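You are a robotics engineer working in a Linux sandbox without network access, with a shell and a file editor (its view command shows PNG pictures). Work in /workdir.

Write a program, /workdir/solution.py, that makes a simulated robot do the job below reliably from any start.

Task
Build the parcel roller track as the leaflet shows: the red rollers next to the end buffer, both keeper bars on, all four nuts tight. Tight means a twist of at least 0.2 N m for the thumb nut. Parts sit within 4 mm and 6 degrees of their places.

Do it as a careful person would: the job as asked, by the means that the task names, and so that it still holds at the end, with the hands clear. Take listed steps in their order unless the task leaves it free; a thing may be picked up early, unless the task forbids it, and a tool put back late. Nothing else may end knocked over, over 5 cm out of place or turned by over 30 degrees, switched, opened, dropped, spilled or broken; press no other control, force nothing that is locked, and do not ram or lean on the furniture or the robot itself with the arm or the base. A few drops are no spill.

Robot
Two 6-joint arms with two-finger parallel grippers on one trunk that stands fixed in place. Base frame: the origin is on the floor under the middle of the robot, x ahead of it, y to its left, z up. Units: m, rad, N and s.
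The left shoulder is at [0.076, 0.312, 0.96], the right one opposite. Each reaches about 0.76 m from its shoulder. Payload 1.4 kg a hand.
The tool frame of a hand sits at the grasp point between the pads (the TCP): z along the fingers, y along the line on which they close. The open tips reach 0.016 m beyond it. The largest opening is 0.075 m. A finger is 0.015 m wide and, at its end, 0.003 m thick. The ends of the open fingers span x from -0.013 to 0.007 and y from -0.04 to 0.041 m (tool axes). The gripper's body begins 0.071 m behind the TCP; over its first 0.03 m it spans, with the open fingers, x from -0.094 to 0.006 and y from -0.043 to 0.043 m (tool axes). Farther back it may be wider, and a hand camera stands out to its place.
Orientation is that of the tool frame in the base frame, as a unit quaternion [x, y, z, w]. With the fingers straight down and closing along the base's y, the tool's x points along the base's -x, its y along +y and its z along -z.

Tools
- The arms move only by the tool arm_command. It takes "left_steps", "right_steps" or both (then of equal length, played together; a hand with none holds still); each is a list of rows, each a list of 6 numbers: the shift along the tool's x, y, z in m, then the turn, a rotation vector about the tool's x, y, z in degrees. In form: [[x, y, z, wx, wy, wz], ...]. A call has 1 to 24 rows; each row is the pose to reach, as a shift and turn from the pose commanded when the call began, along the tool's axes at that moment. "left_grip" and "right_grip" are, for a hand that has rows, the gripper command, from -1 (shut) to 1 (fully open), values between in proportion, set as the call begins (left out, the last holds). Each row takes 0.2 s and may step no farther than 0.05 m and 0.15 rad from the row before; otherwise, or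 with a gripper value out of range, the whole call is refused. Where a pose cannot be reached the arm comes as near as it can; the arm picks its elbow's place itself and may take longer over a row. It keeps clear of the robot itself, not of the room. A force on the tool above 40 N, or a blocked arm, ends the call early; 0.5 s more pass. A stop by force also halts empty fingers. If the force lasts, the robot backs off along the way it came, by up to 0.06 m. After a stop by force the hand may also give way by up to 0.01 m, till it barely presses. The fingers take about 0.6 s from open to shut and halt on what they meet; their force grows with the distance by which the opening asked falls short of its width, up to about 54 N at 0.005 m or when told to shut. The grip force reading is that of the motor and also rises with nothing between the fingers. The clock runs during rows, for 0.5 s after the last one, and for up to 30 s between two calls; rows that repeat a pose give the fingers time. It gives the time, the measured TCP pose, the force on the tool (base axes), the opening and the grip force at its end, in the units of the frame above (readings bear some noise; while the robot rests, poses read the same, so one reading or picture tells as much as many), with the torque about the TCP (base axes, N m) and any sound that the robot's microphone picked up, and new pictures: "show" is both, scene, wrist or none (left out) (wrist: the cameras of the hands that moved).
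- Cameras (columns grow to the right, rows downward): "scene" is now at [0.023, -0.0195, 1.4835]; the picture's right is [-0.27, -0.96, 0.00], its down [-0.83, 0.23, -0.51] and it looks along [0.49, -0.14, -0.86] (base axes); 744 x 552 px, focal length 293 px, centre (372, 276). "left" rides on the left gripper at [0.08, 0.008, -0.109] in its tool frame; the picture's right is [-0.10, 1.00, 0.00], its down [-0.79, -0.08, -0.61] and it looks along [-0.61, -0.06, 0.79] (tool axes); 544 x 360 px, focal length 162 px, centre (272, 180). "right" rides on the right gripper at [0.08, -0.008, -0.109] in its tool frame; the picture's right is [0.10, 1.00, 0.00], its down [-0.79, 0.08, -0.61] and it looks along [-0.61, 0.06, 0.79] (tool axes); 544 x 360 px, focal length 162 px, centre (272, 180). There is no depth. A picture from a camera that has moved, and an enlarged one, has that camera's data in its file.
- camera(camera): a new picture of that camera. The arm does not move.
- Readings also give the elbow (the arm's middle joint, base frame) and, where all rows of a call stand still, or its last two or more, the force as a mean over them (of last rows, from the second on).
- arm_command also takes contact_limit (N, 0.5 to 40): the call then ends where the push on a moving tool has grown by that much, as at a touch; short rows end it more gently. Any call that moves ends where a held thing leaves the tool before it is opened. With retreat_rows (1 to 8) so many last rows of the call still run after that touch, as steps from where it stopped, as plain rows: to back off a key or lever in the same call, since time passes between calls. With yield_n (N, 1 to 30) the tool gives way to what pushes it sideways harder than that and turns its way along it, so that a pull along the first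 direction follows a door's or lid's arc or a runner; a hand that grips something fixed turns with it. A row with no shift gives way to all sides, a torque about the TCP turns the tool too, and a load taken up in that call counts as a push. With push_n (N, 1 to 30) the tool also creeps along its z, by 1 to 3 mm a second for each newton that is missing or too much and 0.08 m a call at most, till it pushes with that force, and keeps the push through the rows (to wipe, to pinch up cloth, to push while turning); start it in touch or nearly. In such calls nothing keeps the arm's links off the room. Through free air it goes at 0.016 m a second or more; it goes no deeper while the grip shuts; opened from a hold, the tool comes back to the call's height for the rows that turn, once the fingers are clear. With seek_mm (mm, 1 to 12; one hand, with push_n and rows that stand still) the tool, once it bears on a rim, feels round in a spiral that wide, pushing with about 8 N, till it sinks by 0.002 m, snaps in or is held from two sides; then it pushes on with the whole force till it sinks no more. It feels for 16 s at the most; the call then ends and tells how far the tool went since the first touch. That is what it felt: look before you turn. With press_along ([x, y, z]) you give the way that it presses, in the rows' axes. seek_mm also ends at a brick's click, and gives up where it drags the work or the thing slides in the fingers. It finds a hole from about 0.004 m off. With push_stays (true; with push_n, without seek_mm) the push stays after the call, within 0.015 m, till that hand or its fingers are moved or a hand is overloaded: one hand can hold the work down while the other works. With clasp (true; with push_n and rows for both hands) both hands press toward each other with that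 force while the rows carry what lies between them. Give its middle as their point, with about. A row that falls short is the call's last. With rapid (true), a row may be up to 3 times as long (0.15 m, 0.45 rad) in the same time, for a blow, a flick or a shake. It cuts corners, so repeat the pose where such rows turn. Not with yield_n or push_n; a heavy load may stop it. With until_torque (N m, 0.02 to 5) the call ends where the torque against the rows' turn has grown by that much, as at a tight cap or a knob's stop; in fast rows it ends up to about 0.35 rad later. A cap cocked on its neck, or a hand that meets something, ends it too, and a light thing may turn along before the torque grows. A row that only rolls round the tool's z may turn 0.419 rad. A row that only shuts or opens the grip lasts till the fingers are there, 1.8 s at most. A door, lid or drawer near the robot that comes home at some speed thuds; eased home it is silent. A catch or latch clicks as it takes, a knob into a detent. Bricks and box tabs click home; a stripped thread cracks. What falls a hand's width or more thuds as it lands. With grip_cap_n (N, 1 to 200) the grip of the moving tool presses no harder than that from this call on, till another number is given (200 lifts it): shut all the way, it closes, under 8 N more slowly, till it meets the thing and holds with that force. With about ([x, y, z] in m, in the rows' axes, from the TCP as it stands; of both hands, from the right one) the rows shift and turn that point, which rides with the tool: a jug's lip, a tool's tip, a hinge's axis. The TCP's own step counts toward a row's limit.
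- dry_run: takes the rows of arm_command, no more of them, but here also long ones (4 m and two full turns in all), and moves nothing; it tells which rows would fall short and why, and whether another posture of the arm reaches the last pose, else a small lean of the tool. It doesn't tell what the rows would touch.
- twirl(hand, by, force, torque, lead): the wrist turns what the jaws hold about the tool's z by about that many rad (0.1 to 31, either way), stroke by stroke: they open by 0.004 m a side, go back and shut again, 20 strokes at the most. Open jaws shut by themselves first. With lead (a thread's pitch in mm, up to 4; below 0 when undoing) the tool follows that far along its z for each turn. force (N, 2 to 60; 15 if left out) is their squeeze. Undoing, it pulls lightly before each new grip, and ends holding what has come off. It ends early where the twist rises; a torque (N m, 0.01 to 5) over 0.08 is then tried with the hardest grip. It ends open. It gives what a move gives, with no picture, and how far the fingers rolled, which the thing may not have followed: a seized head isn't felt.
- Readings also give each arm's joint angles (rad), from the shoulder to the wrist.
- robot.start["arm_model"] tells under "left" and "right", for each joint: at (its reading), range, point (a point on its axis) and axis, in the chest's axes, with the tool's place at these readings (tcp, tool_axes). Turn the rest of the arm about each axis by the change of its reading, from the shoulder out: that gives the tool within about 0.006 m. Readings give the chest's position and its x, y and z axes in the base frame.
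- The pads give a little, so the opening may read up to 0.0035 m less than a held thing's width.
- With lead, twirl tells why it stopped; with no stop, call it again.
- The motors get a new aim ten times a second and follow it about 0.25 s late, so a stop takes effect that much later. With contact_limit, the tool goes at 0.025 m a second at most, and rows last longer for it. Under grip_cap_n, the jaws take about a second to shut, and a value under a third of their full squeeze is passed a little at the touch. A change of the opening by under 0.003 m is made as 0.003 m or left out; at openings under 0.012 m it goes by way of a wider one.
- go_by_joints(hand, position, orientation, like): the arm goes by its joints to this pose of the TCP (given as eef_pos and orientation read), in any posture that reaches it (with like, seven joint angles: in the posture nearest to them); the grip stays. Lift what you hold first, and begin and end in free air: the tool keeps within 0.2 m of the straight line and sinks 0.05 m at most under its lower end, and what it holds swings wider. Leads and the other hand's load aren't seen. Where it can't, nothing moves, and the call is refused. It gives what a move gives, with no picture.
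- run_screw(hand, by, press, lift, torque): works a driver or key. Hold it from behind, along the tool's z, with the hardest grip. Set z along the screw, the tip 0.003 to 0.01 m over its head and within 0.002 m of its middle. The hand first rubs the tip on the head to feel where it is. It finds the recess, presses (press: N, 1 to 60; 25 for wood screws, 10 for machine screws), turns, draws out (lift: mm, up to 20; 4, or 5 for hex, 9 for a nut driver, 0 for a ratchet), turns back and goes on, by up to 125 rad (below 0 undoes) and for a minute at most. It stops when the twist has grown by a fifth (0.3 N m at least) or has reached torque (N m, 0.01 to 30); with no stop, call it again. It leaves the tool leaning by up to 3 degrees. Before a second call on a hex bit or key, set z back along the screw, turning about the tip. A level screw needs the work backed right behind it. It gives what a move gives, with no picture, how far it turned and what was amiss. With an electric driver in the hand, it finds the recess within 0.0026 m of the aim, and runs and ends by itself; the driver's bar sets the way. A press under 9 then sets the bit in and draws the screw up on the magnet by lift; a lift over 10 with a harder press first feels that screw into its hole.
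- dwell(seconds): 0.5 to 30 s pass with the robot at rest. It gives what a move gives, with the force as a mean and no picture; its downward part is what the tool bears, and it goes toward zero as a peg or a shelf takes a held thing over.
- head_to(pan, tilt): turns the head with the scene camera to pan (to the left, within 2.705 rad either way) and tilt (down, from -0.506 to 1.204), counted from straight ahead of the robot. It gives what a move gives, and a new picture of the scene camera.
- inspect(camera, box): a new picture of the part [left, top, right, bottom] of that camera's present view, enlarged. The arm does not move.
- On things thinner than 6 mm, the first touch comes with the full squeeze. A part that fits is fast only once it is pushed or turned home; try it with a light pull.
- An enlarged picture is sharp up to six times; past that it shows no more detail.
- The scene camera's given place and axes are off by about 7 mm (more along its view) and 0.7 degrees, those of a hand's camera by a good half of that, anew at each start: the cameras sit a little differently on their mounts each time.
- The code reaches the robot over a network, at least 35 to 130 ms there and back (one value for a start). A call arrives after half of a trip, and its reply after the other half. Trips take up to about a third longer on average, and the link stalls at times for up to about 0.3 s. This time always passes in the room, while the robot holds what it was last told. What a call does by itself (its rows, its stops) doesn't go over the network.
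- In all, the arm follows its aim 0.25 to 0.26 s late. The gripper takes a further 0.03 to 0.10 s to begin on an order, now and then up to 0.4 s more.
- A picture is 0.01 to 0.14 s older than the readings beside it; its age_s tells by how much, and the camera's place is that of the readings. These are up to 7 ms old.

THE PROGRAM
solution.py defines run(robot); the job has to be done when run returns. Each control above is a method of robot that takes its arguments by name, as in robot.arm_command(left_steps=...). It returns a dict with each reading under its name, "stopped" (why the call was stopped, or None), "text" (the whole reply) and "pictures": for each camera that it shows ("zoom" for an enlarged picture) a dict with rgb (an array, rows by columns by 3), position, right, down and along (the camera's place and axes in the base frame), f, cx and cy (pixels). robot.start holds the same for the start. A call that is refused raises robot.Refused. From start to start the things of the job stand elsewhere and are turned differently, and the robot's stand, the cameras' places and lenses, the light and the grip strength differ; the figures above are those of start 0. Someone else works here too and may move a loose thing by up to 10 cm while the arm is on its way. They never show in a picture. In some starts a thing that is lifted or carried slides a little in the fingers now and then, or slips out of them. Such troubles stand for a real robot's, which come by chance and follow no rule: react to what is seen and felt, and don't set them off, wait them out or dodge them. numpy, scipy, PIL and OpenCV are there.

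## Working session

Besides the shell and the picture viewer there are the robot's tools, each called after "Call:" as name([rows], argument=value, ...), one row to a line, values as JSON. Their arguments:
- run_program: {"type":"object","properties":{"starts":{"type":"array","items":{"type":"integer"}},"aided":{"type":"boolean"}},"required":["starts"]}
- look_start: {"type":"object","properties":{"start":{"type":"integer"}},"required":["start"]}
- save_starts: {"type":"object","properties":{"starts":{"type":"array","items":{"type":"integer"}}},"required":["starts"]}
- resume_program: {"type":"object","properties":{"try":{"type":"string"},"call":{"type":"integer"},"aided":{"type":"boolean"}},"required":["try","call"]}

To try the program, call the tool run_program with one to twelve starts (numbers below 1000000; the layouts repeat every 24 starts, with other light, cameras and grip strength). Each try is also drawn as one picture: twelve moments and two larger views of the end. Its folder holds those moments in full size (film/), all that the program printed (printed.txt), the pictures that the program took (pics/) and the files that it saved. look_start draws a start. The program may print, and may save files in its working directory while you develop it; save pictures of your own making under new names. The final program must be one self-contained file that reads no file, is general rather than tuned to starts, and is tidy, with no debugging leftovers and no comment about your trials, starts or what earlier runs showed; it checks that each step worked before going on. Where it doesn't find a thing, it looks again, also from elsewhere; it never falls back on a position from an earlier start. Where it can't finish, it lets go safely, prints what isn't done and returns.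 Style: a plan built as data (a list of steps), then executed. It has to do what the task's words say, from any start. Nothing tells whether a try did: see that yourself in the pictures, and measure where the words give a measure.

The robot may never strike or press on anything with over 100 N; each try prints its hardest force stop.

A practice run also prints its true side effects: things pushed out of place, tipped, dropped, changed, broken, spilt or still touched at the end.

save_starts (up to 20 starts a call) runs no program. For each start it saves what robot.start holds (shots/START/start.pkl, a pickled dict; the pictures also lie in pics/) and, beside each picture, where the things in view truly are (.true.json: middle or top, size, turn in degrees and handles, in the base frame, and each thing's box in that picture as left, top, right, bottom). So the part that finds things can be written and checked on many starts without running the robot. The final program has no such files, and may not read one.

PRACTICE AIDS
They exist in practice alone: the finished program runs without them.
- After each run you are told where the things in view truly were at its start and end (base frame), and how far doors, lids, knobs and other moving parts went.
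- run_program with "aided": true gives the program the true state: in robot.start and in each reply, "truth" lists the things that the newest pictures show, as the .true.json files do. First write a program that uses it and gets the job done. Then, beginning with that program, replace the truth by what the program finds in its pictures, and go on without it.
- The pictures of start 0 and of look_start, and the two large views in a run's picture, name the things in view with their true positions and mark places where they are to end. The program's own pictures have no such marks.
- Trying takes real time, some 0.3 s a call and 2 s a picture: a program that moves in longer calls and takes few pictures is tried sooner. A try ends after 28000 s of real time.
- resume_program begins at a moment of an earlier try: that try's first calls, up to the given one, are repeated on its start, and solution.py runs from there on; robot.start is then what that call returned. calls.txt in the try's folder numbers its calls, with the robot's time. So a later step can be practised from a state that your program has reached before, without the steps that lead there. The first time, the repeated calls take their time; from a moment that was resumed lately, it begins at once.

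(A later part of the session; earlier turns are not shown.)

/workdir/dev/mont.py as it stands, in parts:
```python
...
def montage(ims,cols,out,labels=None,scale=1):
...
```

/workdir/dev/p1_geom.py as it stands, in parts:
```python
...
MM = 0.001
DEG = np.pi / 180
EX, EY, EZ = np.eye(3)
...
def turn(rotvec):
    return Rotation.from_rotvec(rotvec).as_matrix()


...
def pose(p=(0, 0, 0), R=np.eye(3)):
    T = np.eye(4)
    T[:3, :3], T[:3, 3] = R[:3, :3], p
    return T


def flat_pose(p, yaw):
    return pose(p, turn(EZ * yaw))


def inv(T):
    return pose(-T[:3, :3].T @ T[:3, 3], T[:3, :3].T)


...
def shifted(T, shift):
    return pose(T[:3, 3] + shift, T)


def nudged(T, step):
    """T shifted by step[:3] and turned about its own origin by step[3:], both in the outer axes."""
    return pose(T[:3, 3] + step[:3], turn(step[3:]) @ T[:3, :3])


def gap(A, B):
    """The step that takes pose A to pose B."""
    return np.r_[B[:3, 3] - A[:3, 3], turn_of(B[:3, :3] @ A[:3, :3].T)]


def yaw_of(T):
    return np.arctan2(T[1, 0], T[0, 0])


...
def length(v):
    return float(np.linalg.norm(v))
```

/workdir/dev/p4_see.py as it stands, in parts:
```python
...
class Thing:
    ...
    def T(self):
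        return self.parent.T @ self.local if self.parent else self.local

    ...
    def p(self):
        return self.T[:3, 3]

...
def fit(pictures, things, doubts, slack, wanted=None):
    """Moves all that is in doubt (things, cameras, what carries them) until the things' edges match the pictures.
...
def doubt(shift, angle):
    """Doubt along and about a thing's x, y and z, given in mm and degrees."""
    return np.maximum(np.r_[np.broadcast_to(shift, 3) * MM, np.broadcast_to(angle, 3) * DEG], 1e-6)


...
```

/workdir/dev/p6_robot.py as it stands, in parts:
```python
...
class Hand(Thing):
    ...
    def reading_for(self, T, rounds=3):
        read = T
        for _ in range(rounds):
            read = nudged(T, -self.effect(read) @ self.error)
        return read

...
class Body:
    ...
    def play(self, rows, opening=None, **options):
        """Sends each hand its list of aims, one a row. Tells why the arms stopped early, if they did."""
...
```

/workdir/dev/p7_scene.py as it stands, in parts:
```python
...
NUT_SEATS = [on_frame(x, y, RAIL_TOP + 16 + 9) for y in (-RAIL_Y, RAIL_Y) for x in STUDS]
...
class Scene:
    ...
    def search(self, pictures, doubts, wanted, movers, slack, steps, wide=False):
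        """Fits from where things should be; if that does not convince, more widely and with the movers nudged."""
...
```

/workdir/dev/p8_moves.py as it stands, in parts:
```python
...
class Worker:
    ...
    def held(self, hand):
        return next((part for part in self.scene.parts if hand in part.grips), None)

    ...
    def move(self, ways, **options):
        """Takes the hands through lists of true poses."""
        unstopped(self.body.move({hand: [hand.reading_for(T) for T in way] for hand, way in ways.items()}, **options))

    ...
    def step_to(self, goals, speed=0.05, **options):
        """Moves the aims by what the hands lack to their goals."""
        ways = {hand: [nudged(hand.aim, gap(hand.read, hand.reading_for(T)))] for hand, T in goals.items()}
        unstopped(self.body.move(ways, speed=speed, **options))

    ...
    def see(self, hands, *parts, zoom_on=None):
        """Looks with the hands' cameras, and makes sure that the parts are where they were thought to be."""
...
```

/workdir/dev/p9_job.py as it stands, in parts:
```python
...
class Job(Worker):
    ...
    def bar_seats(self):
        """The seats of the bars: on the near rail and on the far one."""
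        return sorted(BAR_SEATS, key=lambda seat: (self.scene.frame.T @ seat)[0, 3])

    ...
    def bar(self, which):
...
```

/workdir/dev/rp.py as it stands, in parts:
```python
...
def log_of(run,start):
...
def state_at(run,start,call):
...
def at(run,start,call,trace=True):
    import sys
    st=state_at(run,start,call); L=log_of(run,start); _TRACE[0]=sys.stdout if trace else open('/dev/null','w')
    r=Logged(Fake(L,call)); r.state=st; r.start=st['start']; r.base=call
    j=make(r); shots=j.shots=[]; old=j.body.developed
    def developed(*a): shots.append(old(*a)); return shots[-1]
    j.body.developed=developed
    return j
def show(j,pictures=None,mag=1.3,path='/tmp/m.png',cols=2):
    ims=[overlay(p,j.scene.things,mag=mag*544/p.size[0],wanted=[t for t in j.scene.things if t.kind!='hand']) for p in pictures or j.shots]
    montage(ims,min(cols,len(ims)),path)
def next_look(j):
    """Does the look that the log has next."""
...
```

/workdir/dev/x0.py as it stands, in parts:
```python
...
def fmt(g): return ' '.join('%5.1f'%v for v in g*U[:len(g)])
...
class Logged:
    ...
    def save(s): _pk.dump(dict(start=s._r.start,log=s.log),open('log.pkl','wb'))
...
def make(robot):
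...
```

View /tmp/m.png

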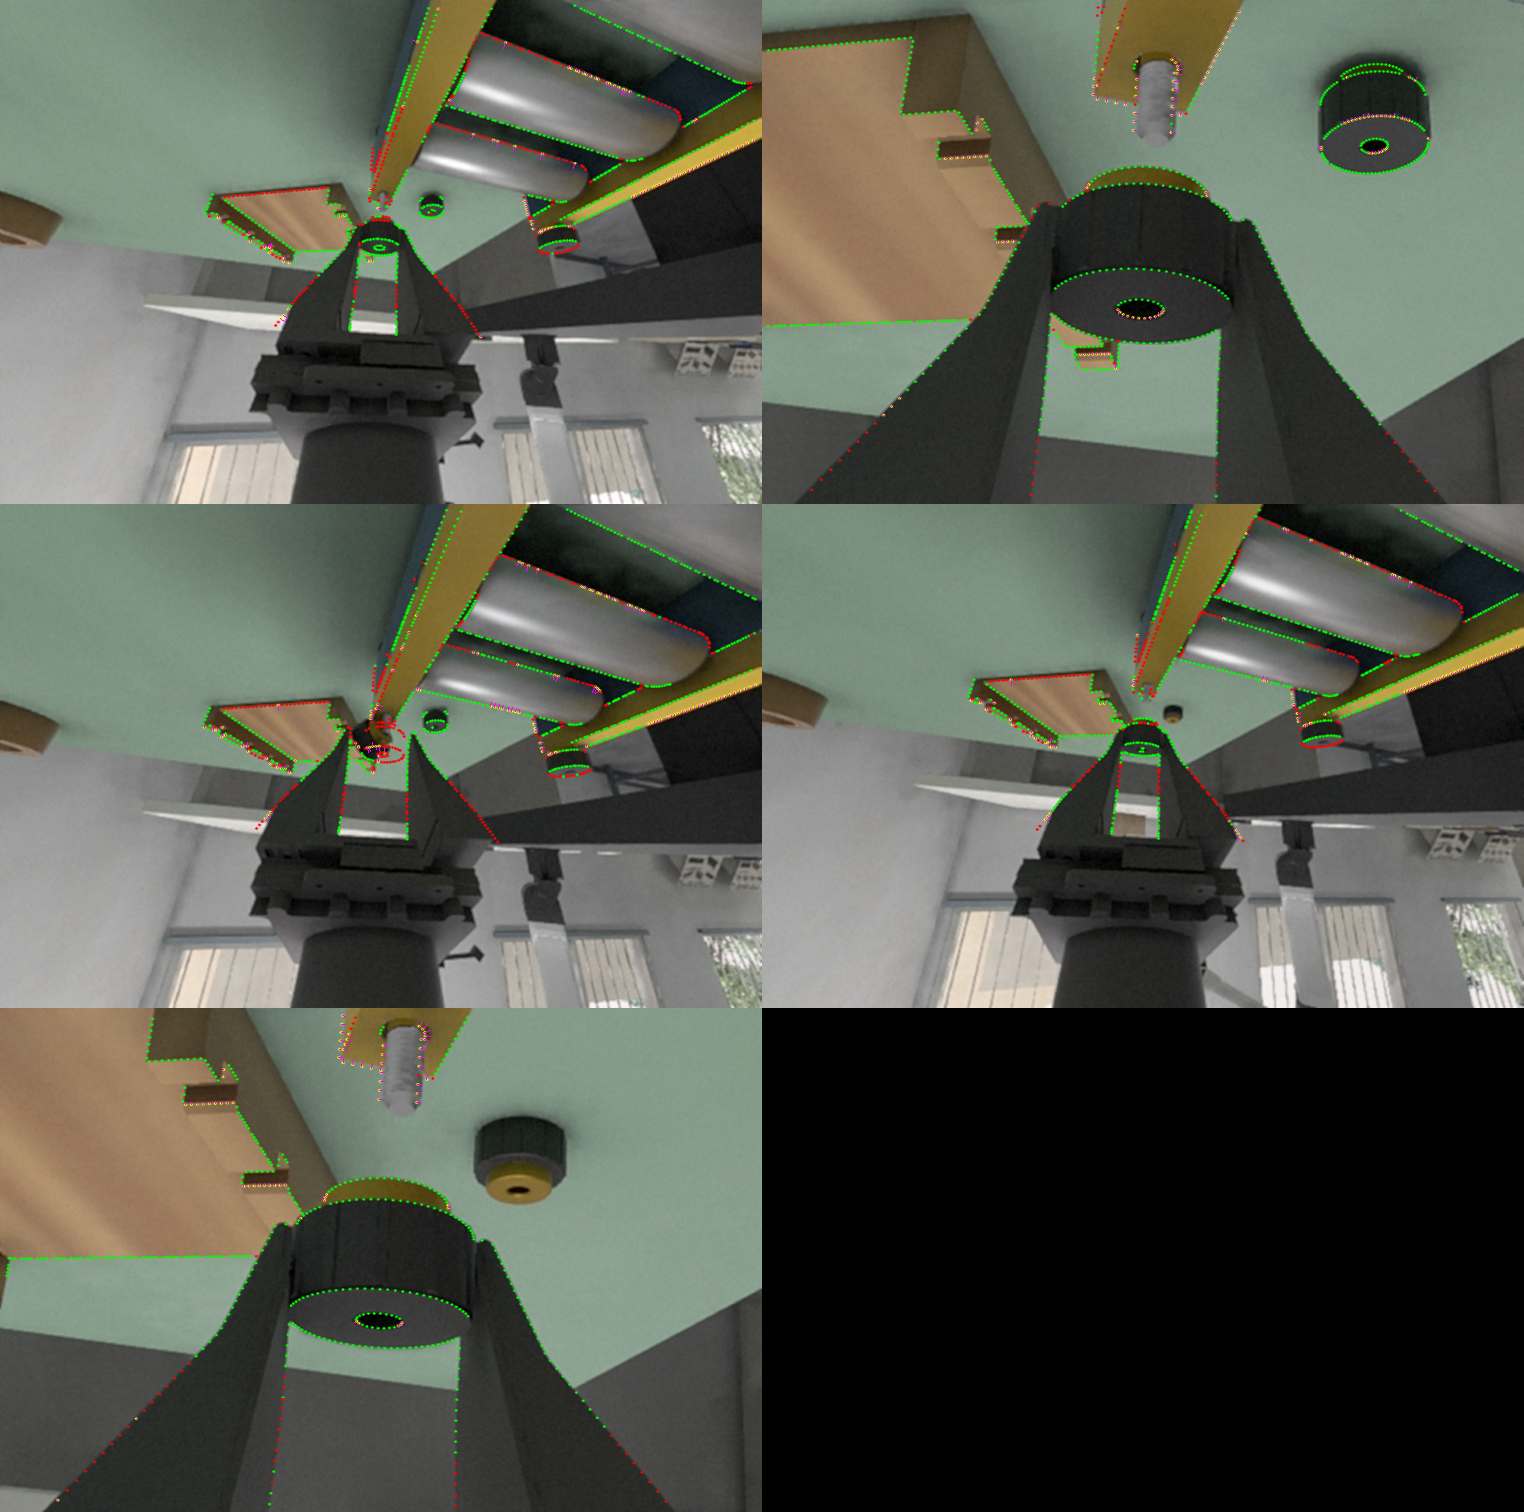

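```bash
cd /workdir/dev && export OMP_NUM_THREADS=1 OPENBLAS_NUM_THREADS=1 && cat > t_r.py <<'EOF'
from rp import *
j=at(24,33,519); hs=next_look(j); h=hs[0]; s=j.scene; pics=j.shots; fr=s.frame
nut=j.held(h); seat=NUT_SEATS[2]
def rel(): return (inv(fr.T)@nut.T)[:3,3]*1000
print('nut in frame',rel(), 'frame',fr.p,yaw_of(fr.T)/DEG)
load=[p for p in s.parts if fr in p.line]
before=h.local
for slack in [(0.05,0.03,0.02,0.012,0.006)]:
    h.local=before
    sh=fit(pics,s.things,{h:doubt(5,2)},slack,load)
    print(sh,fmt(gap(before,h.T)),rel(),[(p.kind,p.seen,p.sought) for p in load])
show(j,mag=1.6)
EOF
python3 t_r.py 2>&1 | cut -c1-400
```

```text
 521    0.0   look r[ -0.4  -0.6  -1.9  -0.1   0.1   0.0] frame 31/79 bar 110/176 rack 289/333 bar 118/127 nut 180/196[ -0.0   0.0   0.0  -0.1  -0.0   0.0]
nut in frame [-201.4707   75.1642   93.3959] frame [ 0.4386 -0.2175  0.74  ] -89.6369291455425
0.6466973886328725  -0.1  -0.4   0.8   0.3  -0.2  -0.1 [-201.1253   75.1551   94.2018] [('frame', np.int64(39), np.int64(87)), ('steel', np.int64(9), np.int64(49)), ('red', np.int64(0), np.int64(0)), ('steel', np.int64(45), np.int64(47)), ('steel', np.int64(66), np.int64(120)), ('steel', np.int64(0), np.int64(0)), ('steel', np.int64(0), np.int64(0)), ('red', np.int64(0), np.int64(0)), ('steel', np
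```

View /tmp/m.png

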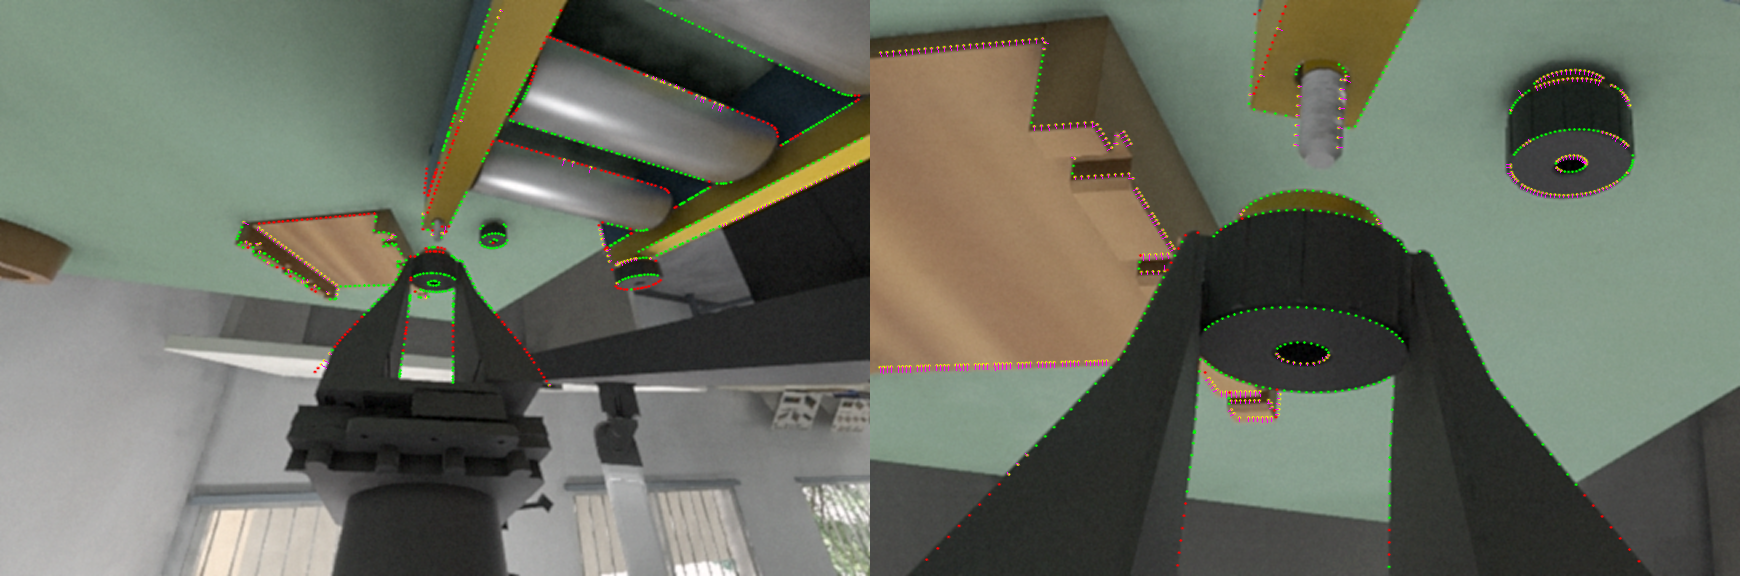

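```bash
cd /workdir && for s in 24 25 26 27 28 29 30 31 32 33 34 35; do python3 - $s <<'EOF'
import sys,re
s=sys.argv[1]; L=open(f'runs/024_start{s}/trace.txt').read().split('\n'); out=[]; cur=None
for l in L:
    if 'MARK' in l:
        if cur: print(s,cur[0],' '.join(cur[1]))
        cur=[l.split('MARK ')[1][:11],[]] if 'thumb' in l else None
    elif cur is not None:
        m=re.search(r'miss\s+(\S+)\s+(\S+)\s+(\S+) F \[\s*(\S+)\s+(\S+)\s+(\S+?)\s*\]',l)
        if m and float(m[3])<15.5: cur[1].append('%s/%s/%s(%.0f)'%(m[1],m[2],m[3],float(m[6])))
        if 'take nut' in l: cur[1].append(l.split(')')[1].strip().replace('ight tilt ','').replace('eft tilt ',''))
        if 'let go' in l: cur[1].append('GO')
        if 'twist' in l: cur[1].append('tw'+l.split('twist')[1].split()[1])
        if 'TROUBLE' in l: cur[1].append('TROUBLE')
EOF
done
```

```text
24 thumb nut 1 l10 -0.6/-2.7/14.0(4) 0.6/0.4/6.5(-1) GO tw0.54
24 thumb nut 2 r10 0.6/0.0/10.9(6) 0.8/0.6/10.6(11) 1.0/-0.4/11.1(5) 1.0/-0.8/10.5(12) 0.8/-0.4/11.3(8) 0.8/-0.3/10.4(10) 0.6/0.0/10.0(2) 0.8/-0.7/4.7(4) GO tw0.62
24 thumb nut 3 l35 -1.4/0.1/14.8(2) 0.0/-1.4/13.4(4) -3.4/0.9/14.1(-1) 1.8/-1.3/13.2(2) -1.0/-0.2/14.8(-1) 2.0/-1.7/12.7(-0) -1.1/-0.5/12.6(1) -1.3/-0.7/6.4(-2) GO tw0.49
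24 thumb nut 4 r10 -2.0/-0.4/14.0(-0) 0.9/0.8/12.7(7) -0.1/-0.7/11.0(3) -0.4/-2.1/4.7(1) GO tw0.52
25 thumb nut 1 l10 -0.8/-0.4/15.4(0) -0.2/-0.3/11.8(4) -0.1/-0.3/11.4(8) -0.3/-0.9/10.7(2) -0.1/-1.1/5.0(4) GO tw0.59
25 thumb nut 2 r10 0.1/-0.8/11.9(4) 0.2/-0.5/11.5(12) 0.3/-0.1/5.5(-1) GO tw0.6
25 thumb nut 3 l30 -1.8/-0.2/15.2(2) -1.6/-0.0/14.4(0) 0.2/0.3/7.2(1) GO tw0.62
25 thumb nut 4 r20 0.0/1.7/11.7(0) 0.2/0.2/9.7(1) -0.1/0.5/5.0(3) GO tw0.58
26 thumb nut 1 l10 -0.5/-0.1/5.5(2) GO tw0.71
26 thumb nut 2 r10 -0.0/0.3/5.0(2) GO tw0.51
26 thumb nut 3 l10 -1.6/-0.0/11.3(1) -1.1/0.9/8.9(-0) -1.7/-0.0/4.8(2) GO tw0.58
26 thumb nut 4 r20 -2.7/1.2/13.1(0) 0.7/2.9/12.5(2) -0.3/1.6/14.9(0) 1.1/-0.6/6.2(1) GO tw0.52
28 thumb nut 1 l10 0.2/0.5/6.3(2) GO tw0.54
28 thumb nut 2 r10 0.5/0.3/10.2(3) 0.1/2.0/4.4(7) GO tw0.54
28 thumb nut 3 l35 -0.6/-0.9/15.0(-0) 1.9/-0.8/14.1(3) -0.1/-0.0/15.4(0) 0.1/0.1/5.8(3) GO tw0.48
28 thumb nut 4 r10 1.0/0.9/9.7(1) 1.4/-1.2/9.5(4) -0.1/0.2/9.1(3) GO tw0.49
29 thumb nut 1 l10 -0.7/-0.5/15.0(0) 1.0/1.8/6.5(1) GO tw0.53
29 thumb nut 2 r10 -1.3/-1.2/15.2(1) -0.6/-0.4/15.3(1) 0.4/-0.3/10.1(2) 0.1/1.1/4.6(4) GO tw0.5
29 thumb nut 3 l35 -0.1/1.0/13.1(1) -0.2/1.0/7.5(-1) GO tw0.64
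29 thumb nut 4 r10 -1.6/-1.4/14.5(-0) 1.3/1.5/13.1(3) 2.2/-0.8/12.2(3) -0.1/0.5/11.7(1) 0.5/0.7/11.4(5) 1.6/0.7/12.8(3) 0.3/-0.5/6.7(1) GO tw0.55
30 thumb nut 1 l10 0.5/1.1/5.7(2) GO tw0.57
30 thumb nut 2 r10 -0.2/0.3/5.1(1) GO tw0.51
30 thumb nut 3 l30 -2.8/1.8/13.7(-1) 0.1/1.1/12.3(2) -2.0/0.3/13.2(4) 0.0/-0.0/6.0(3) GO tw0.1 tw0.49
30 thumb nut 4 r20 0.5/0.9/6.3(0) GO tw0.52
31 thumb nut 1 l10 -1.5/-0.6/14.3(-1) 0.6/0.3/5.5(1) GO tw0.53
31 thumb nut 2 r10 TROUBLE
31 thumb nut 3 l35 -2.2/-2.1/15.3(1) -1.3/-0.6/14.0(0) -1.0/-0.5/12.9(6) -1.2/-0.4/14.1(-0) 0.6/-3.1/11.6(2) 1.3/-0.8/10.8(4) 0.9/0.0/12.6(6) 0.9/-0.4/12.5(2) -1.6/-0.5/14.9(0) -1.4/1.2/7.6(1) GO tw0.52
31 thumb nut 4 r20 -0.9/1.3/13.9(1) -2.0/0.7/12.9(3) 1.8/0.0/13.6(3) -0.3/-1.6/11.7(0) -0.2/-0.4/11.4(4) -0.3/-0.9/6.1(3) GO tw0.58
32 thumb nut 1 l10 -1.8/-0.2/13.4(2) -0.1/0.5/6.6(1) GO tw0.51
32 thumb nut 2 r10 1.0/-0.3/11.7(7) 1.1/-0.2/11.3(10) -0.3/2.2/4.7(1) GO tw0.66
32 thumb nut 3 l35 -3.8/-1.0/13.0(-1) -1.0/0.2/12.7(0) 0.1/1.3/6.4(-0) GO tw0.64
32 thumb nut 4 r10 -0.6/1.4/11.3(0) 1.0/0.7/11.4(3) 1.0/-0.5/11.1(3) -0.5/0.2/5.3(0) GO tw0.5
33 thumb nut 1 r10 -0.4/0.9/11.0(2) -0.8/0.0/5.2(3) GO tw0.54
33 thumb nut 2 r10 -0.7/1.2/15.2(2) 0.8/0.2/11.6(3) 0.1/-0.0/5.7(6) GO tw0.51
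33 thumb nut 3 r30 -1.3/-0.8/14.3(0) 0.1/-1.2/14.0(0) 0.4/-0.4/12.0(6) 3.1/1.0/13.5(1) -0.2/0.4/8.9(0) GO TROUBLE
33 thumb nut 4 TROUBLE
34 thumb nut 1 l10 0.3/0.6/4.8(-2) GO tw0.25 tw0.67
34 thumb nut 2 r10 -1.4/0.0/13.7(-1) -0.2/-0.2/6.4(0) GO tw0.49 tw0.75
34 thumb nut 3 l35 -1.4/-0.3/12.9(1) 0.0/0.5/12.5(2) -2.5/-1.8/12.7(0) 0.4/1.9/7.0(1) GO tw0.48
34 thumb nut 4 r30 1.0/0.0/11.8(5) -0.2/1.6/11.2(3) -0.5/0.5/14.1(0) -0.1/1.0/7.1(2) GO tw0.58
35 thumb nut 1 l10 -1.3/0.2/14.7(0) -0.2/0.3/12.5(7) -0.6/1.9/13.6(-0) 1.9/-1.0/11.9(3) 1.8/-2.0/11.4(8) 0.9/1.1/11.1(4) 0.4/-0.2/10.6(6) 0.9/-0.7/12.0(5) 0.4/-0.0/5.3(1) GO tw0.52
35 thumb nut 2 r10 0.4/-0.9/14.7(0) 0.9/2.6/9.9(1) 0.6/0.9/4.4(3) GO tw0.62
35 thumb nut 3 l35 1.2/-1.4/12.6(3) -0.1/1.4/11.3(1) 0.2/0.4/11.7(6) -0.2/-0.4/13.8(1) -0.5/-1.1/12.7(4) -0.8/-0.2/15.0(0) -0.3/0.1/9.8(0) -0.5/1.5/5.3(1) GO tw0.53
35 thumb nut 4 r20 -1.6/-0.8/13.9(0) 1.9/0.2/12.6(4) -1.1/-1.4/12.7(1) -0.0/-0.1/9.8(0) -0.2/-0.5/6.1(3) GO tw0.5
```

```bash
cd /workdir && grep -h -E "TROUBLE|SOUND" runs/02[0-4]_*/trace.txt | sed -E 's/^ *[0-9]+ +[0-9.]+ //; s/\([0-9]+ of [0-9]+ edge points\)//' | sort | uniq -c | sort -rn | head -30; python3 - <<'EOF'
import glob,re
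import numpy as np
for f in sorted(glob.glob('/workdir/runs/02[1-4]_*/trace.txt')):
    out=[]
    for l in open(f):
        if '  look' in l:
            for m in re.finditer(r'(steel|red|nut|bar|buffer) (\d+)/(\d+)\[([^\]]*)\]',l):
                v=np.array(m[4].split(),float)
                if np.linalg.norm(v[:3])>3.5 or np.linalg.norm(v[3:])>4.5: out.append('%s:%s %s/%s %s'%(l.split()[0],m[1],m[2],m[3],' '.join('%.0f'%x for x in v)))
    print(f.split('/')[-2],' | '.join(out)[:600])
EOF
```

```text
      8 TROUBLE the nut is not where it was 
      8 TROUBLE the buffer is not where it was 
      6 TROUBLE the table is not where it was 
      5 TROUBLE the right hand reaches no nut
      5 TROUBLE the right hand does not reach a keeper bar or its place
      5 TROUBLE the hands do not reach a keeper bar or its place
      4 TROUBLE no hand reaches the end buffer
      3 TROUBLE the bar sticks on its pins
      2 TROUBLE the bar is not where it was 
      2 TROUBLE no loose end buffer is in sight
      1 TROUBLE the nut does not go onto its pins
      1 TROUBLE the left hand reaches no nut
      1 TROUBLE the left hand does not reach a keeper bar or its place
      1 TROUBLE the fingers do not get down round the buffer
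      1 TROUBLE a move was stopped in row 3 (right hand): the force on the tool passed its limit at 40 N (the readings are from after the stop); the commanded pose is now the measured one
023_start1 180:bar 73/88 -1 -1 4 0 -0 0 | 462:bar 153/161 0 3 -2 -0 -0 -1 | 702:buffer 79/185 -7 -0 0 -0 0 -0
023_start11 
023_start3 
023_start5 49:red 103/142 -3 -0 2 0 -2 0 | 91:steel 101/149 -3 1 2 -1 -2 -1 | 176:bar 58/78 1 -0 6 0 2 0 | 750:buffer 141/161 -2 1 -3 0 1 -0
024_start24 65:steel 97/139 -3 -1 3 0 -0 0 | 678:buffer 176/184 -1 -1 -7 1 -1 -0
024_start25 128:steel 128/172 0 -0 0 0 -5 0 | 155:red 117/164 -2 -0 -4 -0 -2 -0 | 181:bar 60/80 3 -2 6 1 2 0 | 657:buffer 195/209 -4 -1 -7 1 -4 -1
024_start26 
024_start27 152:red 126/167 -2 -0 -4 0 -3 0
024_start28 156:red 119/156 -1 0 -4 -0 -2 -0 | 220:bar 71/84 -0 -0 5 0 2 0 | 279:bar 27/58 3 0 2 -0 1 -0 | 311:bar 37/63 -5 0 -6 -0 -2 -0 | 740:buffer 153/167 0 -1 -5 1 1 -0
024_start29 541:nut 138/163 1 0 -2 0 -5 0 | 669:buffer 185/185 -2 1 -8 0 0 -0
024_start30 153:red 125/164 -2 0 -3 -0 -2 -0
024_start31 196:bar 63/71 0 -1 5 0 2 0 | 241:bar 38/62 2 -1 3 0 0 -0
024_start32 29:red 80/97 -2 1 3 -0 -0 -0 | 185:bar 57/70 2 0 7 0 2 -0 | 239:bar 40/60 -3 0 -4 -0 -2 0 | 260:bar 40/69 -3 1 -3 0 -2 -0 | 679:buffer 174/189 -4 -1 -8 -1 1 0
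024_start33 31:red 127/154 -3 0 2 -0 -2 -0 | 323:nut 27/52 -1 0 -1 -0 -9 0 | 326:nut 109/171 1 -0 -0 0 6 -0
024_start34 33:red 110/153 -4 -0 -0 0 -2 0 | 92:steel 101/152 -3 0 2 -0 -2 -1
024_start35 66:steel 87/139 -3 -1 3 0 -2 1 | 127:steel 92/128 1 0 4 -0 -2 -0
```

```bash
cd /workdir && for s in 28 32; do echo == $s; awk '/MARK far keeper/{p=1} /MARK thumb nut 1/{p=0} p' runs/024_start$s/trace.txt | grep -v "look" | sed -E 's/ +/ /g' | cut -c1-150 | head -48; done
```

```text
== 28
 247 336.6 MARK far keeper bar
 247 336.6 take bar(0.442 -0.105 0.802 90) left tilt 35 right tilt 20
 252 342.4 taken [ -1.0 0.0 -0.2 -0.0 0.1 -0.1] 0.0157 [ -0.3 0.0 -2.1 0.3 0.0 -0.3] 0.0157
 257 347.0 miss -1.1 -1.1 35.3 F [ 9.3 -2. 1. ] | -2.9 -0.5 33.9 F [-5.2 0.8 -1.8]
 260 348.6 miss 0.0 -0.6 29.0 F [-1.7 0.5 -1.5] | -0.3 -0.5 31.2 F [ 1.6 -1.2 0.7]
 261 349.6 miss 0.7 0.2 20.6 F [-3.6 -0.3 -0.9] | -0.2 -0.3 23.7 F [ 0.5 -0.4 -0.1]
 261 349.6 miss 0.7 0.2 20.6 F [-3.6 -0.3 -0.9] | -0.2 -0.3 23.7 F [ 0.5 -0.4 -0.1]
 262 355.0 miss 0.1 -1.1 14.7 F [ 1.1 -0.2 0.2] | 0.8 -0.7 17.5 F [ 0.8 -0.8 6. ]
 263 360.4 miss 1.4 -0.5 14.6 F [ 5.2 -0.1 5.3] | 0.9 -0.3 16.1 F [ 0. -0.8 6.9]
 266 361.6 miss -0.7 -1.6 17.4 F [-5.2 0.9 -1.5] | -0.4 -1.6 19.5 F [-6.7 2. -0.7]
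 267 367.8 miss -0.1 -2.0 15.2 F [ 2.4 -1.5 0.8] | 2.3 -1.2 16.6 F [-0.6 -0.5 6.1]
 270 368.8 miss -1.4 -1.1 16.4 F [-1.1 -0.4 -1.4] | 1.1 -1.0 14.8 F [ 3.1 -0.7 -0.4]
 271 375.0 miss -0.0 -0.6 15.3 F [ 1.7 -0.3 2.8] | 0.4 -0.5 13.5 F [ 1.2 -1.8 4.7]
 274 376.0 miss -0.1 -2.5 17.3 F [ 3.7 -1. -0.1] | -0.8 -2.5 19.1 F [-1.9 -0.3 -1.5]
 275 382.2 miss 0.5 -1.2 14.9 F [ 2.7 -1.8 0. ] | 1.3 -0.5 14.0 F [-0.7 -1.7 5.8]
 276 387.6 miss 0.5 -1.4 14.0 F [-1.7 0.9 4.3] | 1.8 -0.5 13.0 F [ 1.7 -0.6 8.7]
 279 388.9 miss -1.3 -0.7 18.4 F [ 4.5 -1.8 -1.8] | 0.3 -0.7 16.6 F [-2.3 0.3 -0.7]
 280 395.1 miss 0.5 -1.2 15.5 F [2.2 0. 5.5] | 1.4 -0.7 9.1 F [ 1. -2.5 1.5]
 283 396.1 miss 0.3 -1.9 15.5 F [-0.5 0.5 -1.8] | -0.2 -1.9 12.1 F [ 4.1 -0.7 -2.8]
 284 402.3 miss -0.5 -1.5 3.9 F [ 2.2 -0.6 -0.1] | -0.1 -1.6 7.9 F [ 1.6 -1.1 -0.4]
 284 402.3 TROUBLE the bar sticks on its pins
 284 402.3 MARK free hands
 284 402.3 let go bar 
 290 410.9 survey missing [] frame(0.467 -0.117 0.740 -90) rack(0.628 0.247 0.740 -92) rack(0.525 -0.470 0.740 -95) buffer(0.650 -0.377 0.765 -174) nu
 290 410.9 take bar(0.542 -0.104 0.799 90) left tilt 36 right tilt 19
 298 424.0 taken [ -1.2 -0.0 -0.2 -0.1 0.2 -0.0] 0.0155 [ 0.6 0.0 -0.8 0.5 -0.1 0.4] 0.0155
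 298 424.0 miss 0.4 -0.7 3.3 F [0.8 1.7 2.5] | -1.0 -0.7 7.7 F [-2.1 -0.3 -0.2]
 299 429.4 miss 0.9 -0.9 2.9 F [ 1.5 -0.6 2.5] | -0.5 -1.2 6.5 F [ 0.6 -0.8 7.5]
 302 430.4 miss -0.6 -0.1 2.6 F [ 7.2 -1.6 -1.3] | 0.1 -0.2 15.4 F [-2.2 0.1 -0.7]
 303 436.5 miss -0.6 -0.3 5.7 F [ 0.1 0.9 -0.9] | 0.2 -1.3 12.5 F [7.6 0.5 4.3]
 306 437.5 miss 0.1 -1.1 10.6 F [-7.1 1.7 -1.8] | -0.3 -1.2 18.0 F [-2.7 0.5 0. ]
 307 443.7 miss 1.4 -0.2 12.1 F [ 6.4 -0.9 -2.7] | 0.1 0.0 14.8 F [ 1.6 -0.9 5.7]
 308 449.1 miss 0.5 -0.8 1.0 F [ 0.7 -0.6 -0.9] | 0.1 -0.2 13.5 F [-0.7 -1.1 7.3]
 311 450.4 miss -0.7 -2.1 6.7 F [-5.9 0.1 -2.4] | -0.5 -2.3 20.0 F [-4.7 -1.6 -0.5]
 312 456.5 miss 0.6 -2.0 15.5 F [ 3.2 -1.1 0.3] | 1.6 -2.4 7.6 F [-0.1 -0.3 2. ]
 313 461.9 miss 1.1 -1.6 6.8 F [ 0.1 -0.2 0. ] | 0.8 -2.7 6.9 F [-1.2 0.2 1.9]
 314 467.3 miss 1.8 -0.4 -1.5 F [ 8.7 -2.8 0.8] | 1.0 -1.8 5.9 F [-3.1 0. 5.6]
 317 468.6 miss -1.6 -3.1 4.8 F [-2.9 0.3 -1.7] | 0.3 -3.1 3.9 F [-5.8 -2.8 0.2]
 318 474.8 miss -0.6 -2.0 0.8 F [ 2.7 -0.7 -0.3] | 1.3 -2.8 3.1 F [-0.8 -1.5 3.6]
 321 475.6 miss -1.3 -3.1 1.0 F [ 6.8 -2.4 -1.3] | -0.1 -3.1 3.8 F [-6. -0.4 -1.5]
 321 475.6 TROUBLE the bar sticks on its pins
 321 475.6 MARK free hands
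 321 475.6 let go bar 
 329 486.8 survey missing [] frame(0.467 -0.117 0.740 -90) rack(0.628 0.247 0.740 -92) rack(0.525 -0.470 0.740 -95) buffer(0.650 -0.377 0.765 -174) nu
 329 486.8 take bar(0.542 -0.106 0.796 90) left tilt 35 right tilt 20
 336 498.6 taken [ -0.8 0.0 -0.7 -0.2 -0.0 -0.2] 0.0157 [ 0.1 -0.0 -1.5 -0.0 -0.1 0.0] 0.0157
 336 498.6 miss 0.1 -2.4 1.0 F [-1.1 0.3 0.1] | -0.1 -2.4 3.4 F [ 1.9 -0.8 2. ]
 337 504.1 miss 0.3 -1.8 0.6 F [-0.2 0. 2.2] | 0.4 -1.4 2.9 F [ 0.5 -1.2 4.1]
== 32
 215 275.1 MARK far keeper bar
 215 275.1 take bar(0.440 -0.147 0.801 91) left tilt 35 right tilt 20
 220 281.3 taken [ -0.3 0.0 -0.2 -0.2 0.2 -0.1] 0.0158 [ 0.6 0.0 -0.3 0.3 0.1 0.0] 0.0158
 225 286.1 miss -1.7 0.0 35.6 F [-1.4 0.1 0.2] | -1.4 0.1 34.4 F [ 1. -0.8 0.3]
 228 287.8 miss 0.0 -0.5 28.4 F [ 6.4 -3. -0.2] | -0.6 -0.6 28.3 F [ 2.3 -1.2 0.8]
 229 288.6 miss 0.2 0.2 23.3 F [-6.6 2.1 -0.2] | -0.2 -0.6 23.7 F [ 1.6 -1. -0.1]
 229 288.6 miss 0.2 0.2 23.3 F [-6.6 2.1 -0.2] | -0.2 -0.6 23.7 F [ 1.6 -1. -0.1]
 230 293.9 miss 1.2 -0.7 16.2 F [ 9.1 -3.2 2.6] | 0.5 -0.5 15.8 F [ 1.2 -0.4 3.1]
 231 299.3 miss 0.1 -2.0 15.0 F [0. 2. 6.8] | 0.2 -0.6 14.6 F [-1.8 -1.6 5.2]
 234 300.5 miss 0.9 -0.4 21.4 F [-2.4 0.7 -0.7] | 0.1 -0.4 20.4 F [-2.2 0.3 -1.2]
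 235 306.9 miss 0.3 -1.3 9.2 F [ 1.9 -0.1 0.2] | 1.5 -0.9 14.0 F [ 1.6 -0.7 6.4]
 236 312.3 miss 0.9 -0.6 0.2 F [3.3 0. 0.4] | 1.3 -0.0 13.2 F [ 0.7 -0.2 9.1]
 239 313.7 miss -0.9 -0.6 6.9 F [-3.4 0. -2.6] | -1.1 -0.3 21.1 F [-3. 0.1 -0.7]
 240 320.0 miss -0.2 -1.1 17.2 F [ 1.5 -0.1 -0.3] | 0.9 -1.5 14.3 F [ 1.1 -0.3 5.9]
 241 325.4 miss 0.4 -0.9 13.4 F [ 0.8 -0.4 3.9] | 1.0 -0.4 13.5 F [ 1.2 -0.8 7.3]
 242 330.7 miss 0.4 -1.5 12.5 F [-3.2 0.8 4.1] | 1.2 -0.2 12.4 F [-0.7 -1.5 13.7]
 245 332.1 miss 0.7 -0.8 18.5 F [-8.2 1.2 -1.6] | -0.2 -0.9 19.0 F [-0.5 0.3 -0.9]
 246 338.4 miss 1.1 -0.2 14.7 F [-5.9 1.7 2.4] | 1.4 0.1 13.6 F [ 3.2 -1.2 5.8]
 246 338.4 TROUBLE the bar sticks on its pins
 246 338.4 MARK free hands
 246 338.4 let go bar 
 250 345.6 survey missing [] frame(0.464 -0.159 0.740 -89) rack(0.530 0.168 0.740 99) rack(0.550 -0.497 0.740 -94) buffer(0.662 -0.323 0.765 -166) nut
 250 345.6 take bar(0.540 -0.144 0.807 91) left tilt 35 right tilt 20
 256 366.4 taken [ -0.6 0.0 0.6 0.1 0.1 -0.2] 0.0158 [ 0.9 0.0 -0.2 0.4 -0.0 0.2] 0.0158
 256 366.4 miss 0.6 1.3 16.3 F [-3.2 2. -0.1] | -0.5 1.3 15.3 F [-0.7 0.5 0.3]
 257 371.8 miss 0.2 -0.2 2.5 F [1.8 0.3 0.1] | 0.8 -0.5 14.9 F [ 3. -0.6 6.6]
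 260 373.0 miss -0.3 1.5 9.6 F [-1.2 0.4 0.7] | -1.1 1.5 21.1 F [-1. -0.2 -1.2]
 261 379.2 miss -0.2 1.0 12.2 F [ 1.9 -0.3 0. ] | 0.4 1.5 5.0 F [-0.5 -1.1 -0.5]
 262 384.6 miss 0.7 -0.0 0.2 F [ 1.3 -0.8 -0.3] | 0.6 -1.1 -0.6 F [ 3. -0.4 4.3]
 262 384.6 let go bar [ 0.7 -0.0 0.2 0.0 -0.2 0.0] F [ 1.3 -0.8 -0.3] [ 0.6 -1.1 -0.6 -0.3 -0.2 -0.1] F [ 3. -0.4 4.3]
```

```bash
cd /workdir && for s in 24 25 26 27 28 29 30 31 32 33 34 35; do python3 - $s <<'EOF'
import sys,re
s=sys.argv[1]; L=open(f'runs/024_start{s}/trace.txt').read().split('\n'); out=[]; cur=None; t0=0
for l in L:
    if 'MARK' in l and 'free' not in l:
        if cur: print(s,cur[0],' '.join(cur[1]))
        cur=[l.split('MARK ')[1][:8],[]] if 'keeper' in l or 'end buffer' in l else None
    elif cur is not None and l.strip():
        t=float(l.split()[1])
        ms=re.findall(r'(\S+)\s+(\S+)\s+(\S+) F \[\s*(\S+)\s+(\S+)\s+(\S+?)\s*\]',l) if ' miss ' in l else None
        if ms and t-t0>4.5: cur[1].append('/'.join('%.0f%s'%(float(m[2]),'*' if float(m[5])>3 else '') for m in ms))
        if 'take ' in l and 'taken' not in l: cur[1].append('['+l.split(')')[1].strip().replace('ight tilt ','').replace('eft tilt ','')+']')
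        if 'let go' in l: cur[1].append('GO')
        if 'TROUBLE' in l: cur[1].append('TROUBLE')
        t0=t
if cur: print(s,cur[0],' '.join(cur[1]))
EOF
done
```

```text
24 near kee [l8 r8] 8/7 -1/0 GO
24 far keep [l35 r0] 6/6 -1/0 GO
24 end buff [r24] 5 -0 GO
25 near kee [l20 r0] 15*/5 14*/2 7/12 -0/1 GO
25 far keep [l35 r35] 11/10 -0/-0* GO
25 end buff [r37] 5 -1 GO
26 near kee [l35 r0] 7/5 -1/-1 GO
26 far keep [l20 r25] 4/3 -1/-2 GO
26 end buff [r40] 5 -3 GO
27 near kee [l0 r0] 6/7 -2/-0 GO
27 far keep TROUBLE TROUBLE TROUBLE TROUBLE TROUBLE
28 near kee [l0 r20] 14/16* 14*/14* 12*/8 11*/1* 2/9 -4/-0 GO
28 far keep [l35 r20] 15/18* 15*/16* 15/17* 15/14* 15/14* 14*/13* 16*/9 4/8 TROUBLE GO [l36 r19] 3/6* 6/12* 12/15* 1/14* 16/8 7/7 -2/6* 1/3* TROUBLE GO [l35 r20] 1/3* GO
28 end buff [r20] 7 -2 GO
29 near kee [l0 r0] 14/16* 13*/15* 8/6 -2/-0 GO
29 far keep [l35 r0] 9/8 -2/0 GO
29 end buff [r24] 10 -2 GO
30 near kee [l0 r25] 13/16* 13*/15* 13/15* 12*/14* 5/7 -2/0 GO
30 far keep [l35 r20] 5/8 0/1* GO
30 end buff [r40] 7 -3 GO
31 near kee [l0 r0] 14*/6 13*/0 5/11 -2/0 GO
31 far keep [l35 r0] 15/15 14*/14* 3/3 -3/-0 GO
31 end buff [r40] 10 -2 GO
32 near kee [l10 r0] 14*/8 13*/1 6/13 -2/1 GO
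32 far keep [l35 r20] 16/16* 15*/15* 9/14* 0/13* 17/14* 13*/14* 12*/12* 15/14* TROUBLE GO [l35 r20] 2/15* 12/5 0/-1* GO
32 end buff [r24] 7 -2 GO
33 near kee [l20 r0] 3/5 -1/0 GO
33 far keep [l36 r19] 4/4 0/-1 GO
34 near kee [l0 r20] 5/5 -1/-0 GO
34 far keep [l35 r35] 6/3 -0/-0 GO
34 end buff [r44] 6 -1 GO
35 near kee [l8 r8] 5/5 -2/-0 GO
35 far keep [l36 r19] 9/6 1/0 GO
35 end buff [r44] 10 -3 GO
```

```bash
cd /workdir/dev && export OMP_NUM_THREADS=1 OPENBLAS_NUM_THREADS=1 && python3 - <<'EOF'
from rp import *
ims=[]
for run,start,calls in [(24,28,(256,265,283,302))]:
    L=log_of(run,start)
    for c in calls:
        for k in (c-1,c,c+1):
            e=L['log'][k-1]
            if e['name']=='camera' and e['args']['camera']=='right':
                im=np.array(Image.open(e['reply']['pictures']['right']['file']).convert('RGB'))[100:200,220:330]
                ims.append(cv2.resize((255*(im/255.)**0.7).astype(np.uint8),None,fx=4,fy=4,interpolation=cv2.INTER_CUBIC)); break
montage(ims,4,'/tmp/m.png')
EOF
```

```text
(no output)
```

View /tmp/m.png

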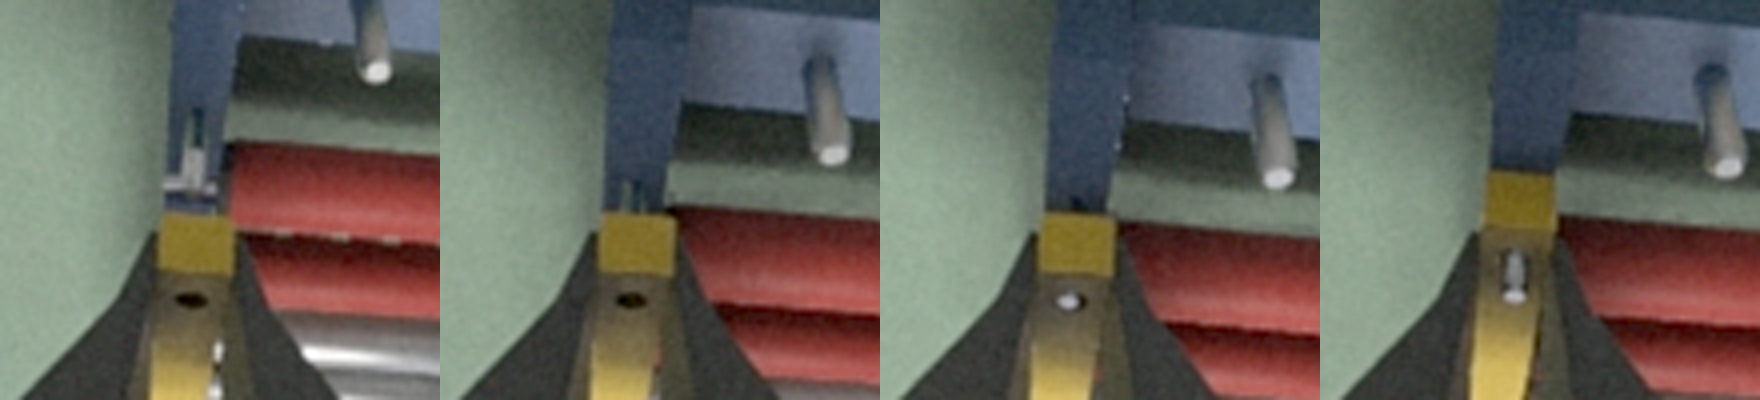

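```bash
cd /workdir/dev && export OMP_NUM_THREADS=1 OPENBLAS_NUM_THREADS=1 && cat mk.sh e15.py | head -40; python3 -c "
from rp import *
st=state_at(24,28,261); print(st['call'])
st=state_at(24,32,229); print(st['call'])"
cat > e16.py <<'EOF'

def run(robot):
    robot=Logged(robot)
    try:
        j=make(robot); s=j.scene; fr=s.frame; bar=j.held(j.hands[0]); hands=j.hands
        seat=j.bar_seats()[1]@flat_pose((0,0,0),np.pi*(bar.T[:3,0]@fr.T[:3,0]<0))
        rng=np.random.default_rng(1)
        def hs(): return np.array([h.p[2]-T[2,3] for h,T in j.goals(bar,fr,seat,0.0).items()])
        def down(depth,n,shake,off=None):
            goals=j.goals(bar,fr,seat,max(-0.003,hs().max()-depth))
            steps={h:gap(h.read,h.reading_for(T))+np.r_[off[i] if off is not None else (0,0),0,0,0,0] for i,(h,T) in enumerate(goals.items())}
            rows={}
            for h,st in steps.items():
                rows[h]=[]
                for k in range(1,n+1):
                    A=nudged(h.aim,st*min(1,k/(0.6*n))); v=shake(k)*min(1,(n-k)/4)
                    c=A[:3,3]-0.012*EZ
                    rows[h].append(shifted(pose(c,turn(v[3:]))@pose(-c)@A,v[:3]))
            j.body.play(rows)
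        none=lambda k:np.zeros(6)
        V={'old':lambda:down(0.014,24,lambda k:np.r_[4*np.sin(k*2*np.pi/5),3*np.sin(k*2*np.pi/12.5),0,0,0,0]*MM),
           'peck':lambda:down(0.011,5,none,rng.normal(0,0.001,(2,2))),
           'big':lambda:down(0.010,24,lambda k:np.r_[9*np.sin(k*2*np.pi/6),5*np.sin(k*2*np.pi/15),0,0,0,0]*MM),
           'roll':lambda:down(0.011,24,lambda k:np.r_[0,0,0,0,4*DEG*np.sin(k*2*np.pi/8),0])}
        for rep in range(3):
            for name,f in V.items():
                for _ in range(3):
                    j.step_to(j.goals(bar,fr,seat,0.0205))
                    if abs(hs()-0.0205).max()<0.002: break
                j.see(hands,bar,fr); out=[]
                for n in range(7):
                    before=hs().max(); f(); h=hs(); out.append('%.0f/%.0f(%.0f)'%(*h*1000,max(length(q.force) for q in hands)))
                    if h.max()<0.0095: break
                    if before-h.max()<0.003 or name=='peck':
                        j.move({q:[shifted(q.T,0.006*EZ)] for q in hands},speed=0.05)
                print(name,' '.join(out),fr.p[:2]*1000)
    except Trouble as t: print(t)
    finally:
        robot.save()
EOF
./mk.sh e16.py /tmp/states/24_28_261.pkl
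```

```text
#!/bin/bash
# mk.sh [experiment.py [state.pkl]]: builds ../solution.py
cd /workdir/dev
if [ -n "$1" ]; then cat p[0-9a]_*.py x0.py $1 > ../solution.py; else cat p[0-9a]_*.py > ../solution.py; fi
if [ -n "$2" ]; then python3 -c "
import base64,zlib
print('RESUME=%r'%base64.b64encode(zlib.compress(open('$2','rb').read())).decode())" >> ../solution.py; fi
python3 -c "import ast;ast.parse(open('/workdir/solution.py').read())"
mkdir -p builds; cp ../solution.py builds/after_$(ls ../runs | cut -c1-3 | sort | tail -1).py
def run(robot):
    robot=Logged(robot)
    try:
        j=make(robot); s=j.scene
        s.survey(); print(s.missing(), [(p.kind,p.p) for p in s.all('buffer','frame')])
        try: j.buffer()
        except Trouble as t: print('TROUBLE',t)
        else: j.park(j.hands); mark(j,'buffer')
    finally:
        robot.save()
261
229
```

Call:
resume_program(try="024_start28", call=261)

```text
start 28: the program ran to its end; ended at 711 s after 166 calls; force stops 0; side effects: keeper is still touched; picture: runs/025_start28/film.png
truly, at the start (base frame, m): steel roller middle [0.643, 0.319, 0.765], turned -93.0 degrees; steel roller middle [0.641, 0.274, 0.765], turned -93.0 degrees; steel roller middle [0.637, 0.184, 0.765], turned -93.0 degrees; steel roller middle [0.538, -0.397, 0.765], turned -96.0 degrees; steel roller middle [0.529, -0.486, 0.765], turned -96.0 degrees; steel roller middle [0.524, -0.531, 0.765], turned -96.0 degrees; brake roller middle [0.639, 0.229, 0.765], turned -93.0 degrees; brake roller middle [0.533, -0.442, 0.765], turned -96.0 degrees; keeper bar middle [0.367, -0.095, 0.748], turned -88.0 degrees; keeper bar middle [0.42, -0.109, 0.748], turned -90.0 degrees; end buffer middle [0.654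, -0.372, 0.765], turned -175.0 degrees; thumb nut middle [0.446, 0.14, 0.749], turned 135.0 degrees; thumb nut middle [0.438, 0.247, 0.749], turned -96.0 degrees; thumb nut middle [0.376, -0.339, 0.749], turned -1.0 degrees; thumb nut middle [0.395, -0.449, 0.749], turned -5.0 degrees; roller rest middle [0.531, -0.463, 0.754], turned -96.0 degrees
truly, at the end (base frame, m): steel roller middle [0.475, -0.031, 0.78], turned -90.0 degrees; steel roller middle [0.475, 0.014, 0.78], turned -90.0 degrees; steel roller middle [0.475, 0.059, 0.78], turned -90.0 degrees; steel roller middle [0.475, -0.166, 0.78], turned -90.0 degrees; steel roller middle [0.475, -0.076, 0.78], turned -90.0 degrees; steel roller middle [0.475, -0.121, 0.78], turned -90.0 degrees; brake roller middle [0.475, -0.211, 0.78], turned -90.0 degrees; brake roller middle [0.475, -0.256, 0.78], turned -90.0 degrees; keeper bar middle [0.549, -0.098, 0.815], turned -90.0 degrees; keeper bar middle [0.398, -0.098, 0.793], turned -90.0 degrees; end buffer middle [0.654, -0.372, 0.765], turned -175.0 degrees; thumb nut middle [0.446, 0.14, 0.749], turned 135.0 degrees; thumb nut middle [0.438, 0.247, 0.749], turned -96.0 degrees; thumb nut middle [0.346, -0.334, 0.749], turned 0.0 degrees; thumb nut middle [0.395, -0.449, 0.749], turned -5.0 degrees; roller rest middle [0.528, -0.463, 0.754], turned -95.0 degrees
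old 15/17(7) 14/16(13) 14/17(6) 15/17(9) 14/18(5) 6/7(6) [ 467.7825 -117.9858]
peck 16/15(4) 15/15(3) 14/15(3) 14/14(4) 14/15(4) 14/15(4) 8/10(3) [ 467.5968 -117.7689]
big 16/18(5) 15/14(4) 15/14(4) 7/7(2) [ 467.6431 -117.7584]
roll 15/15(6) 13/14(9) 14/15(5) 14/15(4) 14/15(8) 13/14(7) 13/14(8) [ 467.7576 -117.6346]
old 15/15(5) 14/14(10) 14/14(8) 13/13(10) 14/14(6) 14/15(4) 14/14(6) [ 467.7488 -117.7088]
peck 15/14(2) 15/14(6) 15/13(4) 15/13(4) 12/11(2) 10/9(4) 7/6(9) [ 467.8013 -117.6348]
big 28/27(5) 28/27(7) 22/23(3) 12/12(5) 3/2(9) [ 467.8502 -117.6887]
roll 27/28(8) 28/28(3) 27/28(9) 27/27(10) 27/28(7) 27/27(8) 27/28(8) [ 467.8955 -117.51  ]
old 27/25(13) 29/27(7) 29/27(5) 30/28(7) 29/27(5) 28/27(5) 29/27(8) [ 467.9018 -117.6995]
peck 29/25(9) 30/27(6) 30/28(5) 30/28(3) 27/26(7) 24/21(2) 21/18(1) [ 467.7717 -117.7389]
big 9/10(7) 1/0(5) [ 467.925  -117.6839]
the bar is not where it was (17 of 51 edge points)
```

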